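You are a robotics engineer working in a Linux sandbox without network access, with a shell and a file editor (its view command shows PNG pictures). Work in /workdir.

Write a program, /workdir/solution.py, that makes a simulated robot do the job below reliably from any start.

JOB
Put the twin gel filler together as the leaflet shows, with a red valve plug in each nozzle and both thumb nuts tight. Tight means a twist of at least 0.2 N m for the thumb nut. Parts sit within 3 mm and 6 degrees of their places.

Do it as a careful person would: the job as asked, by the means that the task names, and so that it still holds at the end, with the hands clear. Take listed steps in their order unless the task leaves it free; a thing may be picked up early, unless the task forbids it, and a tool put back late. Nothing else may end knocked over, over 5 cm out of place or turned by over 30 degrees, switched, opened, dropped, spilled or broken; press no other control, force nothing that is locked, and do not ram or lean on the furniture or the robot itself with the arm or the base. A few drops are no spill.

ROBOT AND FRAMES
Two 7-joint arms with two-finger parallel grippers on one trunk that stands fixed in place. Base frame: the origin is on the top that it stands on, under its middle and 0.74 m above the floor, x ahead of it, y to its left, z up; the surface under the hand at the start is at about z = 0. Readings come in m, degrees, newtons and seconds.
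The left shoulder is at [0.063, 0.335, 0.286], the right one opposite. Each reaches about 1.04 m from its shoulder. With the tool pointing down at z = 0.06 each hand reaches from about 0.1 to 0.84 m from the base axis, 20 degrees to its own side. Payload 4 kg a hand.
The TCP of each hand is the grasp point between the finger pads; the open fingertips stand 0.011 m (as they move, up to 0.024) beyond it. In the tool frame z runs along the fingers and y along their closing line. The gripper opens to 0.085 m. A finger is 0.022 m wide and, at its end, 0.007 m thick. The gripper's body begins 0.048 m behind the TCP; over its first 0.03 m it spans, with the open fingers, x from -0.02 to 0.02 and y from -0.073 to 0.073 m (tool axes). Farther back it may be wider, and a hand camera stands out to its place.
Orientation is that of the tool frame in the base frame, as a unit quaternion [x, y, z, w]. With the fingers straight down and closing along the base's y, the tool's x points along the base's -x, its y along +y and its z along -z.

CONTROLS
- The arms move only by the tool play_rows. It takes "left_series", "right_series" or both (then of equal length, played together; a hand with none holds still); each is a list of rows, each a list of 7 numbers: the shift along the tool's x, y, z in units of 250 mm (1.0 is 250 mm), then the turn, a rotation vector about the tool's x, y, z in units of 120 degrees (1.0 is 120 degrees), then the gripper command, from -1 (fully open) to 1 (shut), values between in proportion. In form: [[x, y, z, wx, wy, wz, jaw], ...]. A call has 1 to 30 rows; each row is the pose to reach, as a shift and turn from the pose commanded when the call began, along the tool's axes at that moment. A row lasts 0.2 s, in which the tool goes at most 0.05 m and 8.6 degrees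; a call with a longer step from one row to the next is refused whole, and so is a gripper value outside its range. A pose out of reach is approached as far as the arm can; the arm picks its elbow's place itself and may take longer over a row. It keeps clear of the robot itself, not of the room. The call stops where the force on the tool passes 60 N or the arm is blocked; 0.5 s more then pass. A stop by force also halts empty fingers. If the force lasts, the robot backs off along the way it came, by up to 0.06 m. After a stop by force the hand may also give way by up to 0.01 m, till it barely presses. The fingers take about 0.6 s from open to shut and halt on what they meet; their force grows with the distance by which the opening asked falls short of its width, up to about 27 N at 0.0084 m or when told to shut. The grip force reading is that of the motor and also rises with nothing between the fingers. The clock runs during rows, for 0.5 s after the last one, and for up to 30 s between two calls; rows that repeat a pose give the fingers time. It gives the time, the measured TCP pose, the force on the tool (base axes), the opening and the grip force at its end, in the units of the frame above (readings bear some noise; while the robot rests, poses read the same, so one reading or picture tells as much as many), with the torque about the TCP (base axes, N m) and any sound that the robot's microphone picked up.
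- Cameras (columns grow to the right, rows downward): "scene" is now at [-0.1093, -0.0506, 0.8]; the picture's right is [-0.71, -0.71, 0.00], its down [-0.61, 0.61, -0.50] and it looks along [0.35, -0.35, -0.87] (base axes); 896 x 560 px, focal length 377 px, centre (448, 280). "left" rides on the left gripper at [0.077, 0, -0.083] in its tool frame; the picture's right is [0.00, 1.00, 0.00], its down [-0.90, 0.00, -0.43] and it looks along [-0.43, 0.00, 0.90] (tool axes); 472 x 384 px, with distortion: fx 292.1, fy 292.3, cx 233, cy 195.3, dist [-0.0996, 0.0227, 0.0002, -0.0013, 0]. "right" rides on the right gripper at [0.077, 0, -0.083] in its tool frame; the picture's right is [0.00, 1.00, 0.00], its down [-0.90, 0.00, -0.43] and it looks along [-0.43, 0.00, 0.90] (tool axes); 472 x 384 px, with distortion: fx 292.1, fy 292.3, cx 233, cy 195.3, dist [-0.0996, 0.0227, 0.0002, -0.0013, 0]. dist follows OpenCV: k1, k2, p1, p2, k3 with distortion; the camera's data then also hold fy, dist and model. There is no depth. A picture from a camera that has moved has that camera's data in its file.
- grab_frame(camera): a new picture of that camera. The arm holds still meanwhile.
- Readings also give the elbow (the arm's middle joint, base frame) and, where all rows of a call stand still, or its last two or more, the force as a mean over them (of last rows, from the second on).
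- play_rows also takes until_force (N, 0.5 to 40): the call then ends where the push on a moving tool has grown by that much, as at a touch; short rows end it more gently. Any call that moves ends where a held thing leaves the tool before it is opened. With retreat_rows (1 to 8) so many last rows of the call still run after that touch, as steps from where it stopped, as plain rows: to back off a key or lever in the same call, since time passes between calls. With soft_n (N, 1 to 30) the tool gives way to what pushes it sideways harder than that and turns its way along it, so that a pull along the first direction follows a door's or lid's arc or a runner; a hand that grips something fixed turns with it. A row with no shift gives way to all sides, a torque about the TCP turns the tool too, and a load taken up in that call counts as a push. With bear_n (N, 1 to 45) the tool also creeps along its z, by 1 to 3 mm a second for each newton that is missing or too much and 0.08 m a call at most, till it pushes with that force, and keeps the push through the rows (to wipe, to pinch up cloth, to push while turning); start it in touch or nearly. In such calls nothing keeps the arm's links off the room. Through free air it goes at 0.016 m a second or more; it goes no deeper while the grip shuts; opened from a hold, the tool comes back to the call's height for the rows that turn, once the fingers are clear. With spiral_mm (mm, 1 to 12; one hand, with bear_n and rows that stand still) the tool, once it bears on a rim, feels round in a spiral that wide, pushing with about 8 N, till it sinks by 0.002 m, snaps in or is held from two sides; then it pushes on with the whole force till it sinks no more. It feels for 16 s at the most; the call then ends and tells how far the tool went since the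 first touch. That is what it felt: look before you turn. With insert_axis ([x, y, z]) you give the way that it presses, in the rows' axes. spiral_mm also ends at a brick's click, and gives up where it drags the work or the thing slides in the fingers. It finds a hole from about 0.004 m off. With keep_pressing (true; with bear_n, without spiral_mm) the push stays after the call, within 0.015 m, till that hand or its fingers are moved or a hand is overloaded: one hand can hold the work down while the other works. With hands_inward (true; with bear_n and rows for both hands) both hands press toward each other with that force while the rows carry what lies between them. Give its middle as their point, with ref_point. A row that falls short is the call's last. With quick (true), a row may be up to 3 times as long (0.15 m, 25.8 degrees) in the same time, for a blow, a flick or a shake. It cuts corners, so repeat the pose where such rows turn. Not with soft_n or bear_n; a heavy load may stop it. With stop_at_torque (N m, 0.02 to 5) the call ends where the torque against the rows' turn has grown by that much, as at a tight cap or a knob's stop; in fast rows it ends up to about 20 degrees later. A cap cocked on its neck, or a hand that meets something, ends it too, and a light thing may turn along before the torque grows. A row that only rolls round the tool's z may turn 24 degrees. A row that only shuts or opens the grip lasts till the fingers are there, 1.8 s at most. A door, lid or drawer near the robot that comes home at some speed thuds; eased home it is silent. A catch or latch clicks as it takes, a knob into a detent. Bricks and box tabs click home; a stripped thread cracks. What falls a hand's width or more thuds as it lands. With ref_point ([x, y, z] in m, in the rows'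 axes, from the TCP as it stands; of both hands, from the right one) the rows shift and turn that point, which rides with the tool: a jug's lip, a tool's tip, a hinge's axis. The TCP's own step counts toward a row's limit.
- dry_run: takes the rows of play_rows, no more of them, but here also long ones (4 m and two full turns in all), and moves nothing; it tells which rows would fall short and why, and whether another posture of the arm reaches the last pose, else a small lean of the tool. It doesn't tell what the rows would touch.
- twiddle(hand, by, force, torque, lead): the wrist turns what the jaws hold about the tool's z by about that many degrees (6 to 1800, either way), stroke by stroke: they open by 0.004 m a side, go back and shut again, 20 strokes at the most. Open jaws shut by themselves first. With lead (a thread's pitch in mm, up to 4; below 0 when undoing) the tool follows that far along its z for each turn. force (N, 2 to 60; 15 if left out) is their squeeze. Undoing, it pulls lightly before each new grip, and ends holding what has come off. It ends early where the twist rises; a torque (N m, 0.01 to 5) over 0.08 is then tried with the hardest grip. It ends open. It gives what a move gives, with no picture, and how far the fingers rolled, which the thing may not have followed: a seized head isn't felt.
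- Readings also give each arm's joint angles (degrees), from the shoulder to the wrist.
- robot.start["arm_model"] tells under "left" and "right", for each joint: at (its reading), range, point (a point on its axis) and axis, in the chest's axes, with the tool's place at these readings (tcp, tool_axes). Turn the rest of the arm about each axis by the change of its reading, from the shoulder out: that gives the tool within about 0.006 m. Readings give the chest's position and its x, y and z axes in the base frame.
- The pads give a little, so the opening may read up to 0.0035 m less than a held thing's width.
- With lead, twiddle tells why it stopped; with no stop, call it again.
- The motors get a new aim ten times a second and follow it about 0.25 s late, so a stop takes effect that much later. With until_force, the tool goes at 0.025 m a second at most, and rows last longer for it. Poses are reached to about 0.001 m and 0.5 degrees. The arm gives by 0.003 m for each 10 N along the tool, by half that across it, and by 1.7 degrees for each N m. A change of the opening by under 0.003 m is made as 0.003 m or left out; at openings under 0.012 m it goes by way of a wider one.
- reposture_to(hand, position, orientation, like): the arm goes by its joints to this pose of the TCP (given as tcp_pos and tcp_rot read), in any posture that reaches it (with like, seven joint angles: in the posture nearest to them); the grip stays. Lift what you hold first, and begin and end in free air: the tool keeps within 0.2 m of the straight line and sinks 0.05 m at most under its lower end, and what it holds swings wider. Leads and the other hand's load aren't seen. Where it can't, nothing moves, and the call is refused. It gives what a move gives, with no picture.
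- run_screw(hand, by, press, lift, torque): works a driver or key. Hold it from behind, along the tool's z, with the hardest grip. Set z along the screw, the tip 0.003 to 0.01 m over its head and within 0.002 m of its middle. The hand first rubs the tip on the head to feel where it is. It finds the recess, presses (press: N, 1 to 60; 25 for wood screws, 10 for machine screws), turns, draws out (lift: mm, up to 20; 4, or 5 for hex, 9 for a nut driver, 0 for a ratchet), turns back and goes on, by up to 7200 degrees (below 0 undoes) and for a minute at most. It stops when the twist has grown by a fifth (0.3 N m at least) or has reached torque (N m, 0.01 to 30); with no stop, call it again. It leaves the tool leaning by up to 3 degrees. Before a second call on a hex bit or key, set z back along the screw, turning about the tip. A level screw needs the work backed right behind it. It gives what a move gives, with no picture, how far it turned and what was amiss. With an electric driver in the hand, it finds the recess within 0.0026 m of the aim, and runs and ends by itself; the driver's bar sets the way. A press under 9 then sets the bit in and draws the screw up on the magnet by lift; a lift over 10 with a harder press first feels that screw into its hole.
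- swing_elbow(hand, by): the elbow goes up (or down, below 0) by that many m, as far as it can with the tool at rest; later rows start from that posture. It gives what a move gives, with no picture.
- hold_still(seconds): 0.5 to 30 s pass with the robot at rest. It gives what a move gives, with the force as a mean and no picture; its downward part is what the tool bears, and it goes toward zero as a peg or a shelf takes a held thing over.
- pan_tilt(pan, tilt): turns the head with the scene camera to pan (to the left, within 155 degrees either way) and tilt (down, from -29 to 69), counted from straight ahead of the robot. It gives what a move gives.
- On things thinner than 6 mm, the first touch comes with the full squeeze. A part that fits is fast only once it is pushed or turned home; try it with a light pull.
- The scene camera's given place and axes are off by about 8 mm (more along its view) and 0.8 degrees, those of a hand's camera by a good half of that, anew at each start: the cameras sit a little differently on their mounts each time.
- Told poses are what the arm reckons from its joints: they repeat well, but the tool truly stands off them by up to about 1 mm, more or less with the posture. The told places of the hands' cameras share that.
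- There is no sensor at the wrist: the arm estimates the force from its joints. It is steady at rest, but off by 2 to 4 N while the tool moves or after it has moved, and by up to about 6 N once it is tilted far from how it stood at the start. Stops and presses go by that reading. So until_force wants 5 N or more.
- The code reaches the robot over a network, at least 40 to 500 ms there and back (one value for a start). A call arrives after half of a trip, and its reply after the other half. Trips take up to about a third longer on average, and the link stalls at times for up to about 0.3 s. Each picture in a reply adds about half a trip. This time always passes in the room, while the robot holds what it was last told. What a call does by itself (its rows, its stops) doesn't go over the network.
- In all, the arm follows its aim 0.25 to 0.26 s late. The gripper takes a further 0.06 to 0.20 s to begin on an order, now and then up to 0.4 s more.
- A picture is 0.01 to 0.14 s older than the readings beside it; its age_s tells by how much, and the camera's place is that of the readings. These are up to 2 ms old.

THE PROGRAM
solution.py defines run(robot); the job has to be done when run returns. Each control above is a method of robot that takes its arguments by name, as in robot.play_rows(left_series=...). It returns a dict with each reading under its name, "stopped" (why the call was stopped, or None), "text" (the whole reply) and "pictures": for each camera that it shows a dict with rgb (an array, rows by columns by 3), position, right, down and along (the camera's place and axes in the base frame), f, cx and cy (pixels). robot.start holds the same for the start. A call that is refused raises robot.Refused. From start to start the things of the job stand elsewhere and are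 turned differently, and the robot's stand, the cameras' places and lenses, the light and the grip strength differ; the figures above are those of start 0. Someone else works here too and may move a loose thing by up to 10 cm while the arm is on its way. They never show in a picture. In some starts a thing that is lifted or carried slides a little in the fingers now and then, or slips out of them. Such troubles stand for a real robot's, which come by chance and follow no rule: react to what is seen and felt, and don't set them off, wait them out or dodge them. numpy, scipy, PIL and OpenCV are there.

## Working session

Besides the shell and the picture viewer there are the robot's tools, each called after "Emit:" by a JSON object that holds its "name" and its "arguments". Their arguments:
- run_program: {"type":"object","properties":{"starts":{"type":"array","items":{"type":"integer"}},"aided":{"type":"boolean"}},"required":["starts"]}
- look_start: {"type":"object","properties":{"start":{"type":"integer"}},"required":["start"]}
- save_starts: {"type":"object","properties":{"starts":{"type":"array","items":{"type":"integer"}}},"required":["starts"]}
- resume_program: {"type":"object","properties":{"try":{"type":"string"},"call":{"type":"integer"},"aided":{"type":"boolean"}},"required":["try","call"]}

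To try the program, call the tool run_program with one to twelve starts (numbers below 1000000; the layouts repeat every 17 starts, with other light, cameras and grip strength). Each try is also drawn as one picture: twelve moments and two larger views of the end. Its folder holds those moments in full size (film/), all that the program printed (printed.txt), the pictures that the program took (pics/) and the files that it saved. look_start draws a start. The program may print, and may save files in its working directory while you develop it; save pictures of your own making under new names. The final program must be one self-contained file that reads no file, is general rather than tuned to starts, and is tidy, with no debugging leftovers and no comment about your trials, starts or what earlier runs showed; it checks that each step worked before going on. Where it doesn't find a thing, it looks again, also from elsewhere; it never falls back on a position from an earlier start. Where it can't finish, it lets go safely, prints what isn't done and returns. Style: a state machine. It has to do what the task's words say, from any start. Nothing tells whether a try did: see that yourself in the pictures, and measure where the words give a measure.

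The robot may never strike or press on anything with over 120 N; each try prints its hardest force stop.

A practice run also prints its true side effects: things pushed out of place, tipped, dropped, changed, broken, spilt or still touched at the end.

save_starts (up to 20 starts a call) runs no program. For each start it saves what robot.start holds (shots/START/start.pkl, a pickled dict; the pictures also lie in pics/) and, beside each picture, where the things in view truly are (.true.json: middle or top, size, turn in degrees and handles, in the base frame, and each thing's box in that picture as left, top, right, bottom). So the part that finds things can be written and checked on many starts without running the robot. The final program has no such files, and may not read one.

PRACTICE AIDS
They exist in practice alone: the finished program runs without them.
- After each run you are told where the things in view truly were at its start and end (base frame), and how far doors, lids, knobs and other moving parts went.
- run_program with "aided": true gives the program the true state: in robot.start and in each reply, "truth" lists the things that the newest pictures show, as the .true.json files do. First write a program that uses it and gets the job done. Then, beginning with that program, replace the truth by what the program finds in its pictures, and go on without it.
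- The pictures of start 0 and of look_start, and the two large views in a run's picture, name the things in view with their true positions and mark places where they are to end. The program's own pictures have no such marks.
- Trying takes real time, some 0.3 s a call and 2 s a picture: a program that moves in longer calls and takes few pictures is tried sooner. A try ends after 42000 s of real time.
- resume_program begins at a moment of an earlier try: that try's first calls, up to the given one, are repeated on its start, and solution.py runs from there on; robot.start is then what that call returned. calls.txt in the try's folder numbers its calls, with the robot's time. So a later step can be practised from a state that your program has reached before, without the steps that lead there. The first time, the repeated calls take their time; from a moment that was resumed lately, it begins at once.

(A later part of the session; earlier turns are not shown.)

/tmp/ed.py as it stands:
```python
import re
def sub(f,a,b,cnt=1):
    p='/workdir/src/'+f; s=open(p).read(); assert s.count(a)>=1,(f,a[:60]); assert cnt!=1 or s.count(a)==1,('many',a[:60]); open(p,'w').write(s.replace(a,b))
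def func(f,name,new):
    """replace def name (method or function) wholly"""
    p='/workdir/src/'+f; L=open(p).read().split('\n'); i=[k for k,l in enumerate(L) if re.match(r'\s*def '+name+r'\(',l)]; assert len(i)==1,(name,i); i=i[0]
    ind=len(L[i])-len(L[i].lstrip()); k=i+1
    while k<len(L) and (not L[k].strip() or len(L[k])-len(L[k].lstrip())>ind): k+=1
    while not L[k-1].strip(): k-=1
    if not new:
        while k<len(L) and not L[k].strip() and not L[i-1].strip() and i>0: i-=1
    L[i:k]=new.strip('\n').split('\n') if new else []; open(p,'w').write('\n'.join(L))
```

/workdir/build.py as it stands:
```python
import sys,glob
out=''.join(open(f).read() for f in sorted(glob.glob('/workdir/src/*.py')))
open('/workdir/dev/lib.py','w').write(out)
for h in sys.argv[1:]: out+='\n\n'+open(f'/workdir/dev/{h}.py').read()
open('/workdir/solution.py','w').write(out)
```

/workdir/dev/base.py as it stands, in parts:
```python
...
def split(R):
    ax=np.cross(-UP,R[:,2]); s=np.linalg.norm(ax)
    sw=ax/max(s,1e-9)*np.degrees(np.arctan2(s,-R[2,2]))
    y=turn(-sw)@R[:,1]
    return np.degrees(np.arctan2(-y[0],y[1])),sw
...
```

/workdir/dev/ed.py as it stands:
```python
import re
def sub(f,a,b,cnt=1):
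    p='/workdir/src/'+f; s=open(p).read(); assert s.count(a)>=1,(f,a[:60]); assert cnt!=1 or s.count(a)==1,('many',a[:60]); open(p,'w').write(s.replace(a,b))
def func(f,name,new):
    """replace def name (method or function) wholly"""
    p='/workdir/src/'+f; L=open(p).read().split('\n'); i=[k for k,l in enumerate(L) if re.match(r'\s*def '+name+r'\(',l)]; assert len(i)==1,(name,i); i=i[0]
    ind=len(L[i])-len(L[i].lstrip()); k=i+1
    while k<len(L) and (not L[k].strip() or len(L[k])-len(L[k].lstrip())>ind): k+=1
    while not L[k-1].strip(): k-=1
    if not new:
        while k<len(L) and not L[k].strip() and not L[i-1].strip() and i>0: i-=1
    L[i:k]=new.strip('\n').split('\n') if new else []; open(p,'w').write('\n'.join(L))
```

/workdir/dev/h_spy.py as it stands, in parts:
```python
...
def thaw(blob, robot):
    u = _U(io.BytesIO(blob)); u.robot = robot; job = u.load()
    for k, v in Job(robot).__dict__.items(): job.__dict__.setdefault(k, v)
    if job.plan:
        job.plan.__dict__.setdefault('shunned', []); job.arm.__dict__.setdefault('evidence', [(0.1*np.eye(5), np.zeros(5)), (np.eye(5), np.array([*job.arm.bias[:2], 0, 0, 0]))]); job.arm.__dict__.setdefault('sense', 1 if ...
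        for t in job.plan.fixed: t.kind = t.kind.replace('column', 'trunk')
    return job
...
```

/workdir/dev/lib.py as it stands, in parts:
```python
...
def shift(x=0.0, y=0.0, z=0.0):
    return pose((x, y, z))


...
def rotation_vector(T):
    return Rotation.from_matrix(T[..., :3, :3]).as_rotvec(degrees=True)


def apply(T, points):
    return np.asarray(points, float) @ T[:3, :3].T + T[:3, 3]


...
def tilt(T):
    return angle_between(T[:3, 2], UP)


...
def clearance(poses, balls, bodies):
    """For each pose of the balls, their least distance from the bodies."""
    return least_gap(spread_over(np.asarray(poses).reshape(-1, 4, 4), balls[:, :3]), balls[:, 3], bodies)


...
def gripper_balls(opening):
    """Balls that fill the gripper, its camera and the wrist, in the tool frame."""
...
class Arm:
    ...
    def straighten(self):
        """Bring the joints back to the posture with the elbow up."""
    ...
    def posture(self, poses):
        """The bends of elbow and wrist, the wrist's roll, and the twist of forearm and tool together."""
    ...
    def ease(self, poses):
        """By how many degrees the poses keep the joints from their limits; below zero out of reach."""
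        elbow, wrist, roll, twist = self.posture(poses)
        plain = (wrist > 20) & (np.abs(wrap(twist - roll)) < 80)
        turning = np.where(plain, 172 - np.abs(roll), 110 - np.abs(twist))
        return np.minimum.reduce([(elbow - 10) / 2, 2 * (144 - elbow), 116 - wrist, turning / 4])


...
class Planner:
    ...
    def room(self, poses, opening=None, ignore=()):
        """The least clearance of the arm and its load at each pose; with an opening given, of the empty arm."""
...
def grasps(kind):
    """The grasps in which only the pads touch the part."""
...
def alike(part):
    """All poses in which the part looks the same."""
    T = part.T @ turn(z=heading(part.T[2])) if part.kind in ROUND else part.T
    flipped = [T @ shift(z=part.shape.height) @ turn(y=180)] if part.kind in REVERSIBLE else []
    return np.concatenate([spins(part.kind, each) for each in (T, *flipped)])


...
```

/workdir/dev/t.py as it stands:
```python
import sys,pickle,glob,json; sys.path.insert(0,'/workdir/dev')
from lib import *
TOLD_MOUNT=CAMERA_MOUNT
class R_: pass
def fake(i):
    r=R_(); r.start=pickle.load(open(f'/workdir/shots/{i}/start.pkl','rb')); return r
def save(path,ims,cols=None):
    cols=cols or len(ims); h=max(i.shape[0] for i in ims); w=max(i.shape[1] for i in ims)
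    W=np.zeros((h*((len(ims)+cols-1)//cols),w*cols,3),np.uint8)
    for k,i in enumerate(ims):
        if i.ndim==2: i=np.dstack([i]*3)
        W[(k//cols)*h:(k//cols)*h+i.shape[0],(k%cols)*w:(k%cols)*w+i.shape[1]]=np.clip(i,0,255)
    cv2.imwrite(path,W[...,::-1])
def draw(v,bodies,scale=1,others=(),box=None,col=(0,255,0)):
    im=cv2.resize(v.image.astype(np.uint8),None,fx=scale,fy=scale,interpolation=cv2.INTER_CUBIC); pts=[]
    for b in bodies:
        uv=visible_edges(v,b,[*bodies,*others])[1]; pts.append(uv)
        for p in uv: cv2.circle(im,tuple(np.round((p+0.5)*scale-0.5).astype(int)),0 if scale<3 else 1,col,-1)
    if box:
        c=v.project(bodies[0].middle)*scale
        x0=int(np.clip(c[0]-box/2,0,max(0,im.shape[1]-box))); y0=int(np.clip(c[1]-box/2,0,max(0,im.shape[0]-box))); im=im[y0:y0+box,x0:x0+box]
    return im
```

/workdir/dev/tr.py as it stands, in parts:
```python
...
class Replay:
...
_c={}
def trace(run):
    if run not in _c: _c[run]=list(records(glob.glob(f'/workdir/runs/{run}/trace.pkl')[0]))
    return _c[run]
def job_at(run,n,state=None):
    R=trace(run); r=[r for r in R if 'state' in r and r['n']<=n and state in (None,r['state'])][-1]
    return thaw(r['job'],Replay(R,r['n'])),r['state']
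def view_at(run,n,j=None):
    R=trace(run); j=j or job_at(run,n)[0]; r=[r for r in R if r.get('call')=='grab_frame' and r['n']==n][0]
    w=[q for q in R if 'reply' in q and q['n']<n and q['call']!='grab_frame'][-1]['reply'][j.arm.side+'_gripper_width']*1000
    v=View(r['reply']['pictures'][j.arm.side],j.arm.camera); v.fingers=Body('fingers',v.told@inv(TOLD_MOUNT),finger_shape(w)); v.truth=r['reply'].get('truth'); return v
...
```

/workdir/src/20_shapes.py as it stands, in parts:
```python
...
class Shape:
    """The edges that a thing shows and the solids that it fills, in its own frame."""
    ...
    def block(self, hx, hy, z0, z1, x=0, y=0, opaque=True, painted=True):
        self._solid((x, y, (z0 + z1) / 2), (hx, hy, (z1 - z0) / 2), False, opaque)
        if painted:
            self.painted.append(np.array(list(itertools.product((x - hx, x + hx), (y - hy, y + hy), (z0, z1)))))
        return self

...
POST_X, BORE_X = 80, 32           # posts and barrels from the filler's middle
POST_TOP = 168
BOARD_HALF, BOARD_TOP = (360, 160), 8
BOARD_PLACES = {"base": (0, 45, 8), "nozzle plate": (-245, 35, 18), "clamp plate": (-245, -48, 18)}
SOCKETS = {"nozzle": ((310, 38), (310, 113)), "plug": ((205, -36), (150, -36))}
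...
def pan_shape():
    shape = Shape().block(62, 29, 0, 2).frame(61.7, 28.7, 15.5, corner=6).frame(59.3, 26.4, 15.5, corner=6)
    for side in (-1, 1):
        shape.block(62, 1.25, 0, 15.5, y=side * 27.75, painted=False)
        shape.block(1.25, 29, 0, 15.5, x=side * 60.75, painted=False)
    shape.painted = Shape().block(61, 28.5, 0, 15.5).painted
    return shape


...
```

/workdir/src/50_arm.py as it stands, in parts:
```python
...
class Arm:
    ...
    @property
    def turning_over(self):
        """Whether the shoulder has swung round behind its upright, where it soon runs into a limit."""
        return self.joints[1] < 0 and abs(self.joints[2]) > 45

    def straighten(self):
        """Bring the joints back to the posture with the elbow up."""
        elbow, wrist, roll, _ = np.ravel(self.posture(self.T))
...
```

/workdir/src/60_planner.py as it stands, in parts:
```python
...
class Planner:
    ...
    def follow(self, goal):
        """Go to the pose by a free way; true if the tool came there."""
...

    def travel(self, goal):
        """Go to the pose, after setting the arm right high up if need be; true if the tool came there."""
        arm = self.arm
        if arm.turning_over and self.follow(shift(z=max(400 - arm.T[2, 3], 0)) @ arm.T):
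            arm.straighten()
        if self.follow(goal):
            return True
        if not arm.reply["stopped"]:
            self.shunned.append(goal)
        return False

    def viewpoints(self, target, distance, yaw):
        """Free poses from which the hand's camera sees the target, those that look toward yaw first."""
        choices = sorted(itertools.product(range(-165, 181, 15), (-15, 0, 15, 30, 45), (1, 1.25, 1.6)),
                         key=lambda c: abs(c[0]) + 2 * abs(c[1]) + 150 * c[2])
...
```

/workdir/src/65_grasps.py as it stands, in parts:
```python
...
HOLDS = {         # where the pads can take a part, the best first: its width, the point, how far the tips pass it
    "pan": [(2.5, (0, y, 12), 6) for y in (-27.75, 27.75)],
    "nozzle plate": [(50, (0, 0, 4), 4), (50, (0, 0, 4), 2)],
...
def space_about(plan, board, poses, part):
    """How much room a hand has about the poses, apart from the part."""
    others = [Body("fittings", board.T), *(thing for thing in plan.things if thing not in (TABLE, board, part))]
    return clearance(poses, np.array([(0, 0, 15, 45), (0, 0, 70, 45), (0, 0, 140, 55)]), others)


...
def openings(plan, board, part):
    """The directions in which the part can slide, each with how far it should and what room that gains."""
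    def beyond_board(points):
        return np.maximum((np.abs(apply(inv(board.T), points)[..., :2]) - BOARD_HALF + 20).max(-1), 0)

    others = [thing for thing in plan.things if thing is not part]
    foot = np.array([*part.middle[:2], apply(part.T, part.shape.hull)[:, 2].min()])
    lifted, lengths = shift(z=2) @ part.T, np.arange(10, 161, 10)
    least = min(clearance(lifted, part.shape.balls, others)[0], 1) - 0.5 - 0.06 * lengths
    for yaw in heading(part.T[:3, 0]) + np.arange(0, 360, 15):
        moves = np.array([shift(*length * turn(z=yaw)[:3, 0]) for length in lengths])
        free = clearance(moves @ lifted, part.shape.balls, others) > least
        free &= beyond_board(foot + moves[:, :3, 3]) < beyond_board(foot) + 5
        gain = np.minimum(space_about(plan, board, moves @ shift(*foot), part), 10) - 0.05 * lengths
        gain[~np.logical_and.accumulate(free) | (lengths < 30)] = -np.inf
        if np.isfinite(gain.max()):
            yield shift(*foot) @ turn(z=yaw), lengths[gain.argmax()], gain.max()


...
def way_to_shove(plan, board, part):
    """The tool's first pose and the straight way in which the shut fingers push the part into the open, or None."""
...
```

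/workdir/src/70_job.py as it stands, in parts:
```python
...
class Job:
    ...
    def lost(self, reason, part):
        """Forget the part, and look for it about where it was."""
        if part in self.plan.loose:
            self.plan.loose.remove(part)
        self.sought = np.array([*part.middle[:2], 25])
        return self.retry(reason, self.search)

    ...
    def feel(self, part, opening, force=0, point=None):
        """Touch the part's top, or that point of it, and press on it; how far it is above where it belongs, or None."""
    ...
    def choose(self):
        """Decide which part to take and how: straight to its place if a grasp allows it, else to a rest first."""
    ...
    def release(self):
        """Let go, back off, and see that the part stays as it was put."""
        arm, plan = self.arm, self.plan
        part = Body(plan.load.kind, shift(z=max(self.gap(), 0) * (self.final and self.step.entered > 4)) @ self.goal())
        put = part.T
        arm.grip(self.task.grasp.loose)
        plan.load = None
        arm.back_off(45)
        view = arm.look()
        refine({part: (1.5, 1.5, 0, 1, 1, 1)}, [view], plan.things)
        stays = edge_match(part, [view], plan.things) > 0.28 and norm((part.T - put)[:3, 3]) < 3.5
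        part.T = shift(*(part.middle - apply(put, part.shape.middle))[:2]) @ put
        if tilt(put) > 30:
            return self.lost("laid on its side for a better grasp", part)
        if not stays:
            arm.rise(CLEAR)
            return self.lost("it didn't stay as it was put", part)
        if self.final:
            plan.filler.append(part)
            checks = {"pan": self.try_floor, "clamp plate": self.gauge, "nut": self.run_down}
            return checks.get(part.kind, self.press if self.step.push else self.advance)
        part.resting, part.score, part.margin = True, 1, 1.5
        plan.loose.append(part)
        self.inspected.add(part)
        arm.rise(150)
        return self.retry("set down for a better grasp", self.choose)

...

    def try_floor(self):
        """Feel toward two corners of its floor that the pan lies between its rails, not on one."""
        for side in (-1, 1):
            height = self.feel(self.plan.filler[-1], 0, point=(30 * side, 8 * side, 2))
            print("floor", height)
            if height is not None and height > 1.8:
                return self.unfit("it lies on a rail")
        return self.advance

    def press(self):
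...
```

```bash
cd /workdir/dev; cat > p14.py <<'E'
from tr import *
import tr
for p in sorted(glob.glob(f'/workdir/runs/{sys.argv[1]}*/trace.pkl')):
    run=p.split('/')[3]; R=trace(run); s=job_at(run,30)[0].arm.side; was=False; st=None; hist=[]
    for r in R:
        if 'state' in r: st=r['state']
        if 'reply' in r and r['call']!='grab_frame':
            q=r['reply'][s+'_joint angles']; f=q[5]<0 and abs(q[4])>90; hist.append((r['n'],st,r['call'][:4],[round(x) for x in q]))
            if f!=was or r['call']=='reposture_to': print(run,*hist[-2:])
            was=f
        if 'refused' in r: print(run,r['n'],r['refused'])
    tr._c.clear()
E
python3 p14.py 032; python3 - <<'E'
from ed import *
func('50_arm.py','turning_over','''
    def turning_over(self):
        """Whether the shoulder or the wrist has swung round to its far side, where it soon runs into a limit."""
        joints = self.joints
        return joints[1] < 0 and abs(joints[2]) > 45 or joints[5] < -30 and abs(joints[4]) > 90
''')
sub('70_job.py','''point=(30 * side, 8 * side, 2))
            print("floor", height)
            if height is not None and height > 1.8:''','''point=(30 * side, 8 * side, PAN_FLOOR))
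            if height is not None and height > 1.3:''')
sub('20_shapes.py','shape = Shape().block(62, 29, 0, 2).frame','shape = Shape().block(62, 29, 0, PAN_FLOOR).frame')
sub('20_shapes.py','POST_TOP = 168\n','POST_TOP = 168\nPAN_FLOOR = 4\n')
E
python3 tr.py 032_start61; python3 - <<'E'
from tr import *
R=trace('032_start61')
for r in R:
    if r.get('state') in('shove','pick'):
        j=thaw(r['job'],Replay(R,0)); Bi=inv(j.board.T); p=j.hemmed_in if r['state']=='shove' else j.task.part
        t=[t for q in R if q.get('call')=='grab_frame' and q['n']<=r['n'] for t in q['reply']['truth'] if 'pan' in t['name']][-1]
        print(r['n'],r['state'],apply(Bi,p.middle),round(tilt(p.T)),round(p.score,2),'true',apply(Bi,1000*np.array(t['centre'])),t['tilt'],'reach',round(norm((p.middle-j.arm.shoulder)[:2])))
E
```

```text
032_start52 (17, 'survey', 'play', [-33, -16, -40, 98, -10, 94, 128]) (18, 'survey', 'repo', [17, -11, -6, 99, -1, 92, 112])
032_start54 (17, 'survey', 'play', [-28, -21, -38, 100, -13, 96, 123]) (18, 'survey', 'repo', [35, -14, -2, 101, -1, 93, 97])
032_start57 (17, 'survey', 'play', [-35, -19, -40, 100, -12, 95, 130]) (18, 'survey', 'repo', [29, -13, 0, 101, 0, 92, 106])
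032_start57 (290, 'pick', 'play', [92, -33, 34, 105, 18, 102, -2]) (291, 'pick', 'repo', [8, -19, -3, 104, -1, 95, 45])
032_start57 (335, 'pick', 'play', [38, 30, -1, 134, -66, -42, 19]) (336, 'pick', 'play', [-7, 42, -33, 82, -155, -64, 101])
032_start58 (309, 'pick', 'play', [34, 30, -6, 134, -69, -44, 22]) (310, 'pick', 'play', [-7, 42, -33, 82, -156, -64, 89])

 pan: 0 find_bench, 2 survey, 24 choose, 24 search, 31 choose, 31 pick, 39 search, 47 choose, 47 search, 55 choose, 55 shove, 61 search, 69 choose, 69 shove, 75 search, 83 choose, 83 shove, 89 search, 98 choose, 98 shove, 104 search, 113 choose, 113 shove, 119 search, 129 choose, 129 shove, 135 search, 144 choose, 144 shove, 150 search, 159 choose, 159 shove, 165 search, 174 choose, 174 shove, 180 search, 189 choose, 189 give_up, 190 end, 
31 pick [-159.4  167.7   15.6] 7 0.86 true [-160.   167.3   15. ] 6 reach 660
55 shove [-227.1  227.2   12.5] 3 0.74 true [-227.7  227.    12. ] 3 reach 748
69 shove [-256.   217.2   12.7] 4 0.87 true [-256.   217.2   12. ] 4 reach 769
83 shove [-283.8  201.8   12.8] 4 0.88 true [-284.3  201.7   13. ] 4 reach 786
98 shove [-309.4  186.3   13.7] 5 0.69 true [-309.8  186.2   14. ] 5 reach 803
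113 shove [-334.1  172.5   14.5] 5 0.67 true [-334.6  171.5   15. ] 6 reach 820
129 shove [-361.3  165.7   15.8] 7 0.65 true [-362.2  165.2   15. ] 7 reach 842
144 shove [-371.4  149.5   14. ] 6 0.64 true [-372.2  149.7   15. ] 6 reach 846
159 shove [-349.9  175.6   13.9] 5 0.66 true [-350.2  174.4   15. ] 6 reach 835
174 shove [-375.6  163.3   13.9] 6 0.64 true [-376.4  162.4   14. ] 6 reach 855
```

```bash
cd /workdir; python3 build.py h_spy; cd dev; python3 - <<'E'
from tr import *
j,s=job_at('032_start61',55,'shove'); part=j.hemmed_in; plan=j.plan; Bi=inv(j.board.T)
print(j.arm.upper_arm,j.arm.forearm,j.arm.hand,(Bi@part.T)[:3,3],rotation_vector(Bi@part.T),[(b.kind,apply(Bi,b.T[:3,3])) for b in plan.fixed if b.kind in('leaflet','unseen')],apply(Bi,j.arm.shoulder))
for g in grasps('pan')[:7]+grasps('pan')[10:11]:
  for T in alike(part):
    tool=T@g.T; ways=np.array([tool@shift(z=-b) for b in(0,22,45,70)])
    balls=gripper_balls(11.5)
    worst=min(plan.things,key=lambda t:clearance(ways,balls,[t]).min())
    print(g.lean,apply(Bi,tool[:3,3]),'ease',j.arm.ease(ways).min().round(1),np.ravel(j.arm.posture(tool)),'room',plan.room(ways,11.5).min().round(1),worst.kind)
save('/tmp/a.png',[draw(view_at('032_start61',m,j),[part],1,plan.things) for m in(51,53,55)])
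E
```

```text
420.816385137271 314.4198785064329 309.50042003202515 [-227.1  226.7    4.7] [ -1.9   3.8 121.4] [('leaflet', array([ 56. , 366.6, 134. ]))] [ 420.2 -147.9  286. ]
0 [-203.4  243.    33.8] ease -5.0 [  0.   96.1 154.5 151.5] room -0.6 pan
0 [-250.7  214.1   35.7] ease -5.0 [  0.   95.9 -29.3 -32.4] room -0.6 pan
0 [-250.7  214.1   35.7] ease -5.0 [  0.   95.9 150.7 147.6] room -0.6 pan
0 [-203.4  243.    33.8] ease -5.0 [  0.   96.1 -25.5 -28.5] room -0.6 pan
```

View /tmp/a.png

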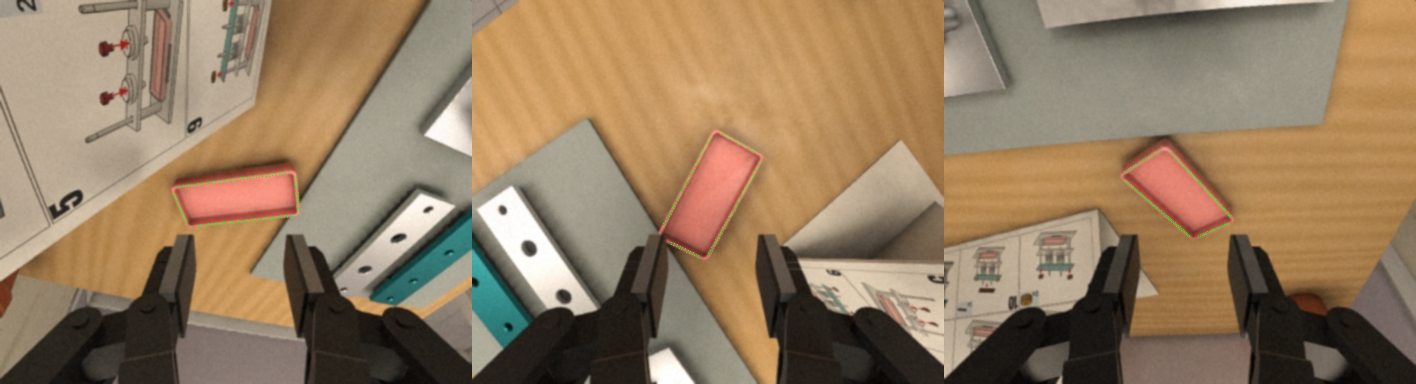

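```bash
cd /workdir/dev; python3 - <<'E'
from ed import *
sub('20_shapes.py','block(62, 29, 0, PAN_FLOOR)','block(62, 29, 0, 2)')
sub('20_shapes.py','PAN_FLOOR = 4\n','')
func('70_job.py','try_floor','''
    def try_floor(self):
        """Feel toward two corners of its floor that the pan lies between its rails, not on one."""
        for point in ((-30, -8, 4), (30, 8, 4)):
            height = self.feel(self.plan.filler[-1], 0, point=point)
            if height is not None and height > 1.3:
                return self.lost("it lies on a rail", self.plan.filler.pop())
        return self.advance
''')
sub('65_grasps.py','''"pan": [(2.5, (0, y, 12), 6) for y in (-27.75, 27.75)],''','''"pan": [(2.5, (0, y, 12), depth) for depth in (6, 1.5) for y in (-27.75, 27.75)],''')
sub('65_grasps.py','''        gain = np.minimum(space_about(plan, board, moves @ shift(*foot), part), 10) - 0.05 * lengths
''','''        ends = moves @ shift(*foot)
        too_far = np.maximum(norm(ends[:, :2, 3] - plan.arm.shoulder[:2], axis=1) - 660, 0)
        gain = np.minimum(space_about(plan, board, ends, part), 10) - 0.5 * too_far - 0.05 * lengths
''')
func('60_planner.py','travel','''
    def travel(self, goal):
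        """Go to the pose, and set the arm right high up if it turns over; true if the tool came there."""
        arm = self.arm
        for _ in range(2):
            if arm.turning_over and self.follow(shift(z=max(400 - arm.T[2, 3], 0)) @ arm.T):
                arm.straighten()
            arrived = self.follow(goal)
            if arm.reply["stopped"] or not arm.turning_over:
                break
        if not (arrived or arm.reply["stopped"]):
            self.shunned.append(goal)
        return arrived
''')
E
cd ..; python3 build.py h_spy; cd dev; python3 - <<'E'
from tr import *
print([(g.lean,g.cost) for g in grasps('pan')])
j,s=job_at('032_start61',55,'choose'); print(j.choose().__name__, j.task and (j.task.grasp.lean,j.final,j.task.score))
r=way_to_shove(j.plan,j.board,[p for p in j.plan.loose if p.kind=='pan'][0]); Bi=inv(j.board.T); print(r and (apply(Bi@r[0],(0,0,24)),Bi[:3,:3]@r[1]))
print([(r['n'],r['state']) for r in trace('032_start58') if 'state' in r and 295<r['n']<320])
E
```

```text
[(10, 2.5), (0, 0.0), (10, 2.5), (10, 6.5), (0, 4.0), (10, 6.5), (30, 15.5), (20, 13.0), (10, 10.5), (0, 8.0), (10, 10.5), (20, 13.0), (30, 15.5), (30, 19.5), (20, 17.0), (10, 14.5), (0, 12.0), (10, 14.5), (20, 17.0), (30, 19.5)]
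pick (10, True, np.float64(97.08304183986695))
(array([-288. ,  285.1,   13. ]), array([ 79.7, -75.8,  -0. ]))
[(297, 'carry'), (299, 'line_up'), (302, 'insert'), (304, 'release'), (308, 'choose'), (308, 'pick'), (316, 'carry'), (318, 'line_up')]
```

```bash
cd /workdir; echo '[["032_start58",308],["032_start61",55]]' > dev/resume.json
```

```text
(no output)
```

Emit:
{"name": "resume_program", "arguments": {"try": "032_start58", "call": 308, "aided": true}}

```text
start 58: the program ran to its end; ended at 1012 s after 276 calls; force stops 0; side effects: none; picture: runs/033_start58/film.png
truly, at the start (base frame, m): drip pan middle [0.618, -0.653, 0.015], turned -100.0 degrees; nozzle plate middle [0.679, -0.516, 0.022], turned 135.0 degrees; nozzle middle [0.197, -0.128, 0.021], turned -50.0 degrees; valve plug middle [0.677, -0.293, 0.018], turned -118.0 degrees; barrel middle [0.39, -0.399, 0.036], turned 101.0 degrees; piston middle [0.281, -0.411, 0.011], turned 153.0 degrees; nozzle middle [0.144, -0.197, 0.021], turned -29.0 degrees; valve plug middle [0.257, -0.226, 0.018], turned 168.0 degrees; barrel middle [0.363, 0.002, 0.036], turned 90.0 degrees; piston middle [0.443, -0.116, 0.055], turned 167.0 degrees; clamp plate middle [0.738, -0.457, 0.022], turned 135.0 degrees; push bar middle [0.501, -0.535, 0.013], turned 41.0 degrees; thumb nut middle [0.302, -0.165, 0.014], turned -167.0 degrees; thumb nut middle [0.24, -0.031, 0.006], turned -61.0 degrees; leaflet middle [0.244, -0.586, 0.133], turned 132.0 degrees; filler base middle [0.499, -0.35, 0.092], turned 135.0 degrees
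truly, at the end (base frame, m): drip pan middle [0.5, -0.349, 0.028], turned -45.0 degrees; nozzle plate middle [0.5, -0.349, 0.084], turned 135.0 degrees; nozzle middle [0.523, -0.371, 0.082], turned -8.0 degrees; barrel middle [0.477, -0.327, 0.124], turned 103.0 degrees; piston middle [0.477, -0.327, 0.15], turned -139.0 degrees; nozzle middle [0.477, -0.327, 0.082], turned 28.0 degrees; barrel middle [0.522, -0.372, 0.124], turned 134.0 degrees; piston middle [0.522, -0.372, 0.15], turned 134.0 degrees; clamp plate middle [0.499, -0.35, 0.156], turned 135.0 degrees; push bar middle [0.5, -0.35, 0.193], turned 136.0 degrees; thumb nut middle [0.442, -0.293, 0.166], turned 61.0 degrees; thumb nut middle [0.556, -0.405, 0.166], turned -18.0 degrees; filler base middle [0.499, -0.349, 0.092], turned 135.0 degrees; filler board middle [0.531, -0.318, 0.018], turned 135.0 degrees; leaflet middle [0.244, -0.586, 0.133], turned 132.0 degrees
piston: in place
clamp plate: in place
nut: in place
nut: in place
bar: in place
The filler is put together.
```

```bash
cd /workdir/dev; python3 p14.py 033; python3 tr.py 033_start58 308 318 | cut -c1-150
```

```text
  308 508.2 play  [  88.4 -117.2  141.6] w16.8 F[1.4 1.4 0.9]  
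== 308 choose piston 
== 308 pick piston lean 0 at [ 574.9 -219.3   55.5] tilt 0 final True
  309 512.1 play  [  88.1 -117.   141.8] w23.6 F[1.2 1.2 1.3]  
  310 515.3 play  [  40.  -143.7  146.6] w23.6 F[ 1.5  2.2 -0.1]  
  311 517.6 play  [  38.7 -143.6  391.9] w23.6 F[-0.1  0.8  0.7]  
  312 532.1 repo {'position': [0.575909866841695, -0.22101626440592773, 0.3999], 'orientation': [0.8635243184402653, -0.5043062068295409, 0.0010006075
  313 534.3 play  [  40.2 -144.4  146.3] w23.6 F[ 1.8  0.6 -0. ]  
  314 look [  39.1 -145.1  146. ] piston[  41.1 -143.9   47. ]t0 piston[-31.7  -0.4 142. ]t0
  315 535.8 play  [  40.8 -144.4   94.7] w23.6 F[ 0.2 -0.5  0.7]  
  316 537.2 play {'until_force': 9} [  40.3 -143.4   76.8] w23.6 F[0.8 0.8 1.8]  
  317 538.5 play  [  40.3 -143.3   76.7] w8.0 F[1.  0.7 2. ]  
  318 look [  39.3 -144.4   76.8] piston[  41.1 -143.9   47. ]t0 piston[-31.7  -0.4 142. ]t0Traceback (most recent call last):
  File "/workdir/dev/p14.py", line 4, in <module>
    run=p.split('/')[3]; R=trace(run); s=job_at(run,30)[0].arm.side; was=False; st=None; hist=[]
                                         ~~~~~~^^^^^^^^
  File "/workdir/dev/tr.py", line 19, in job_at
    R=trace(run); r=[r for r in R if 'state' in r and r['n']<=n and state in (None,r['state'])][-1]
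                    ~~~~~~~~~~~~~~~~~~~~~~~~~~~~~~~~~~~~~~~~~~~~~~~~~~~~~~~~~~~~~~~~~~~~~~~~~~~^^^^
IndexError: list index out of range
```

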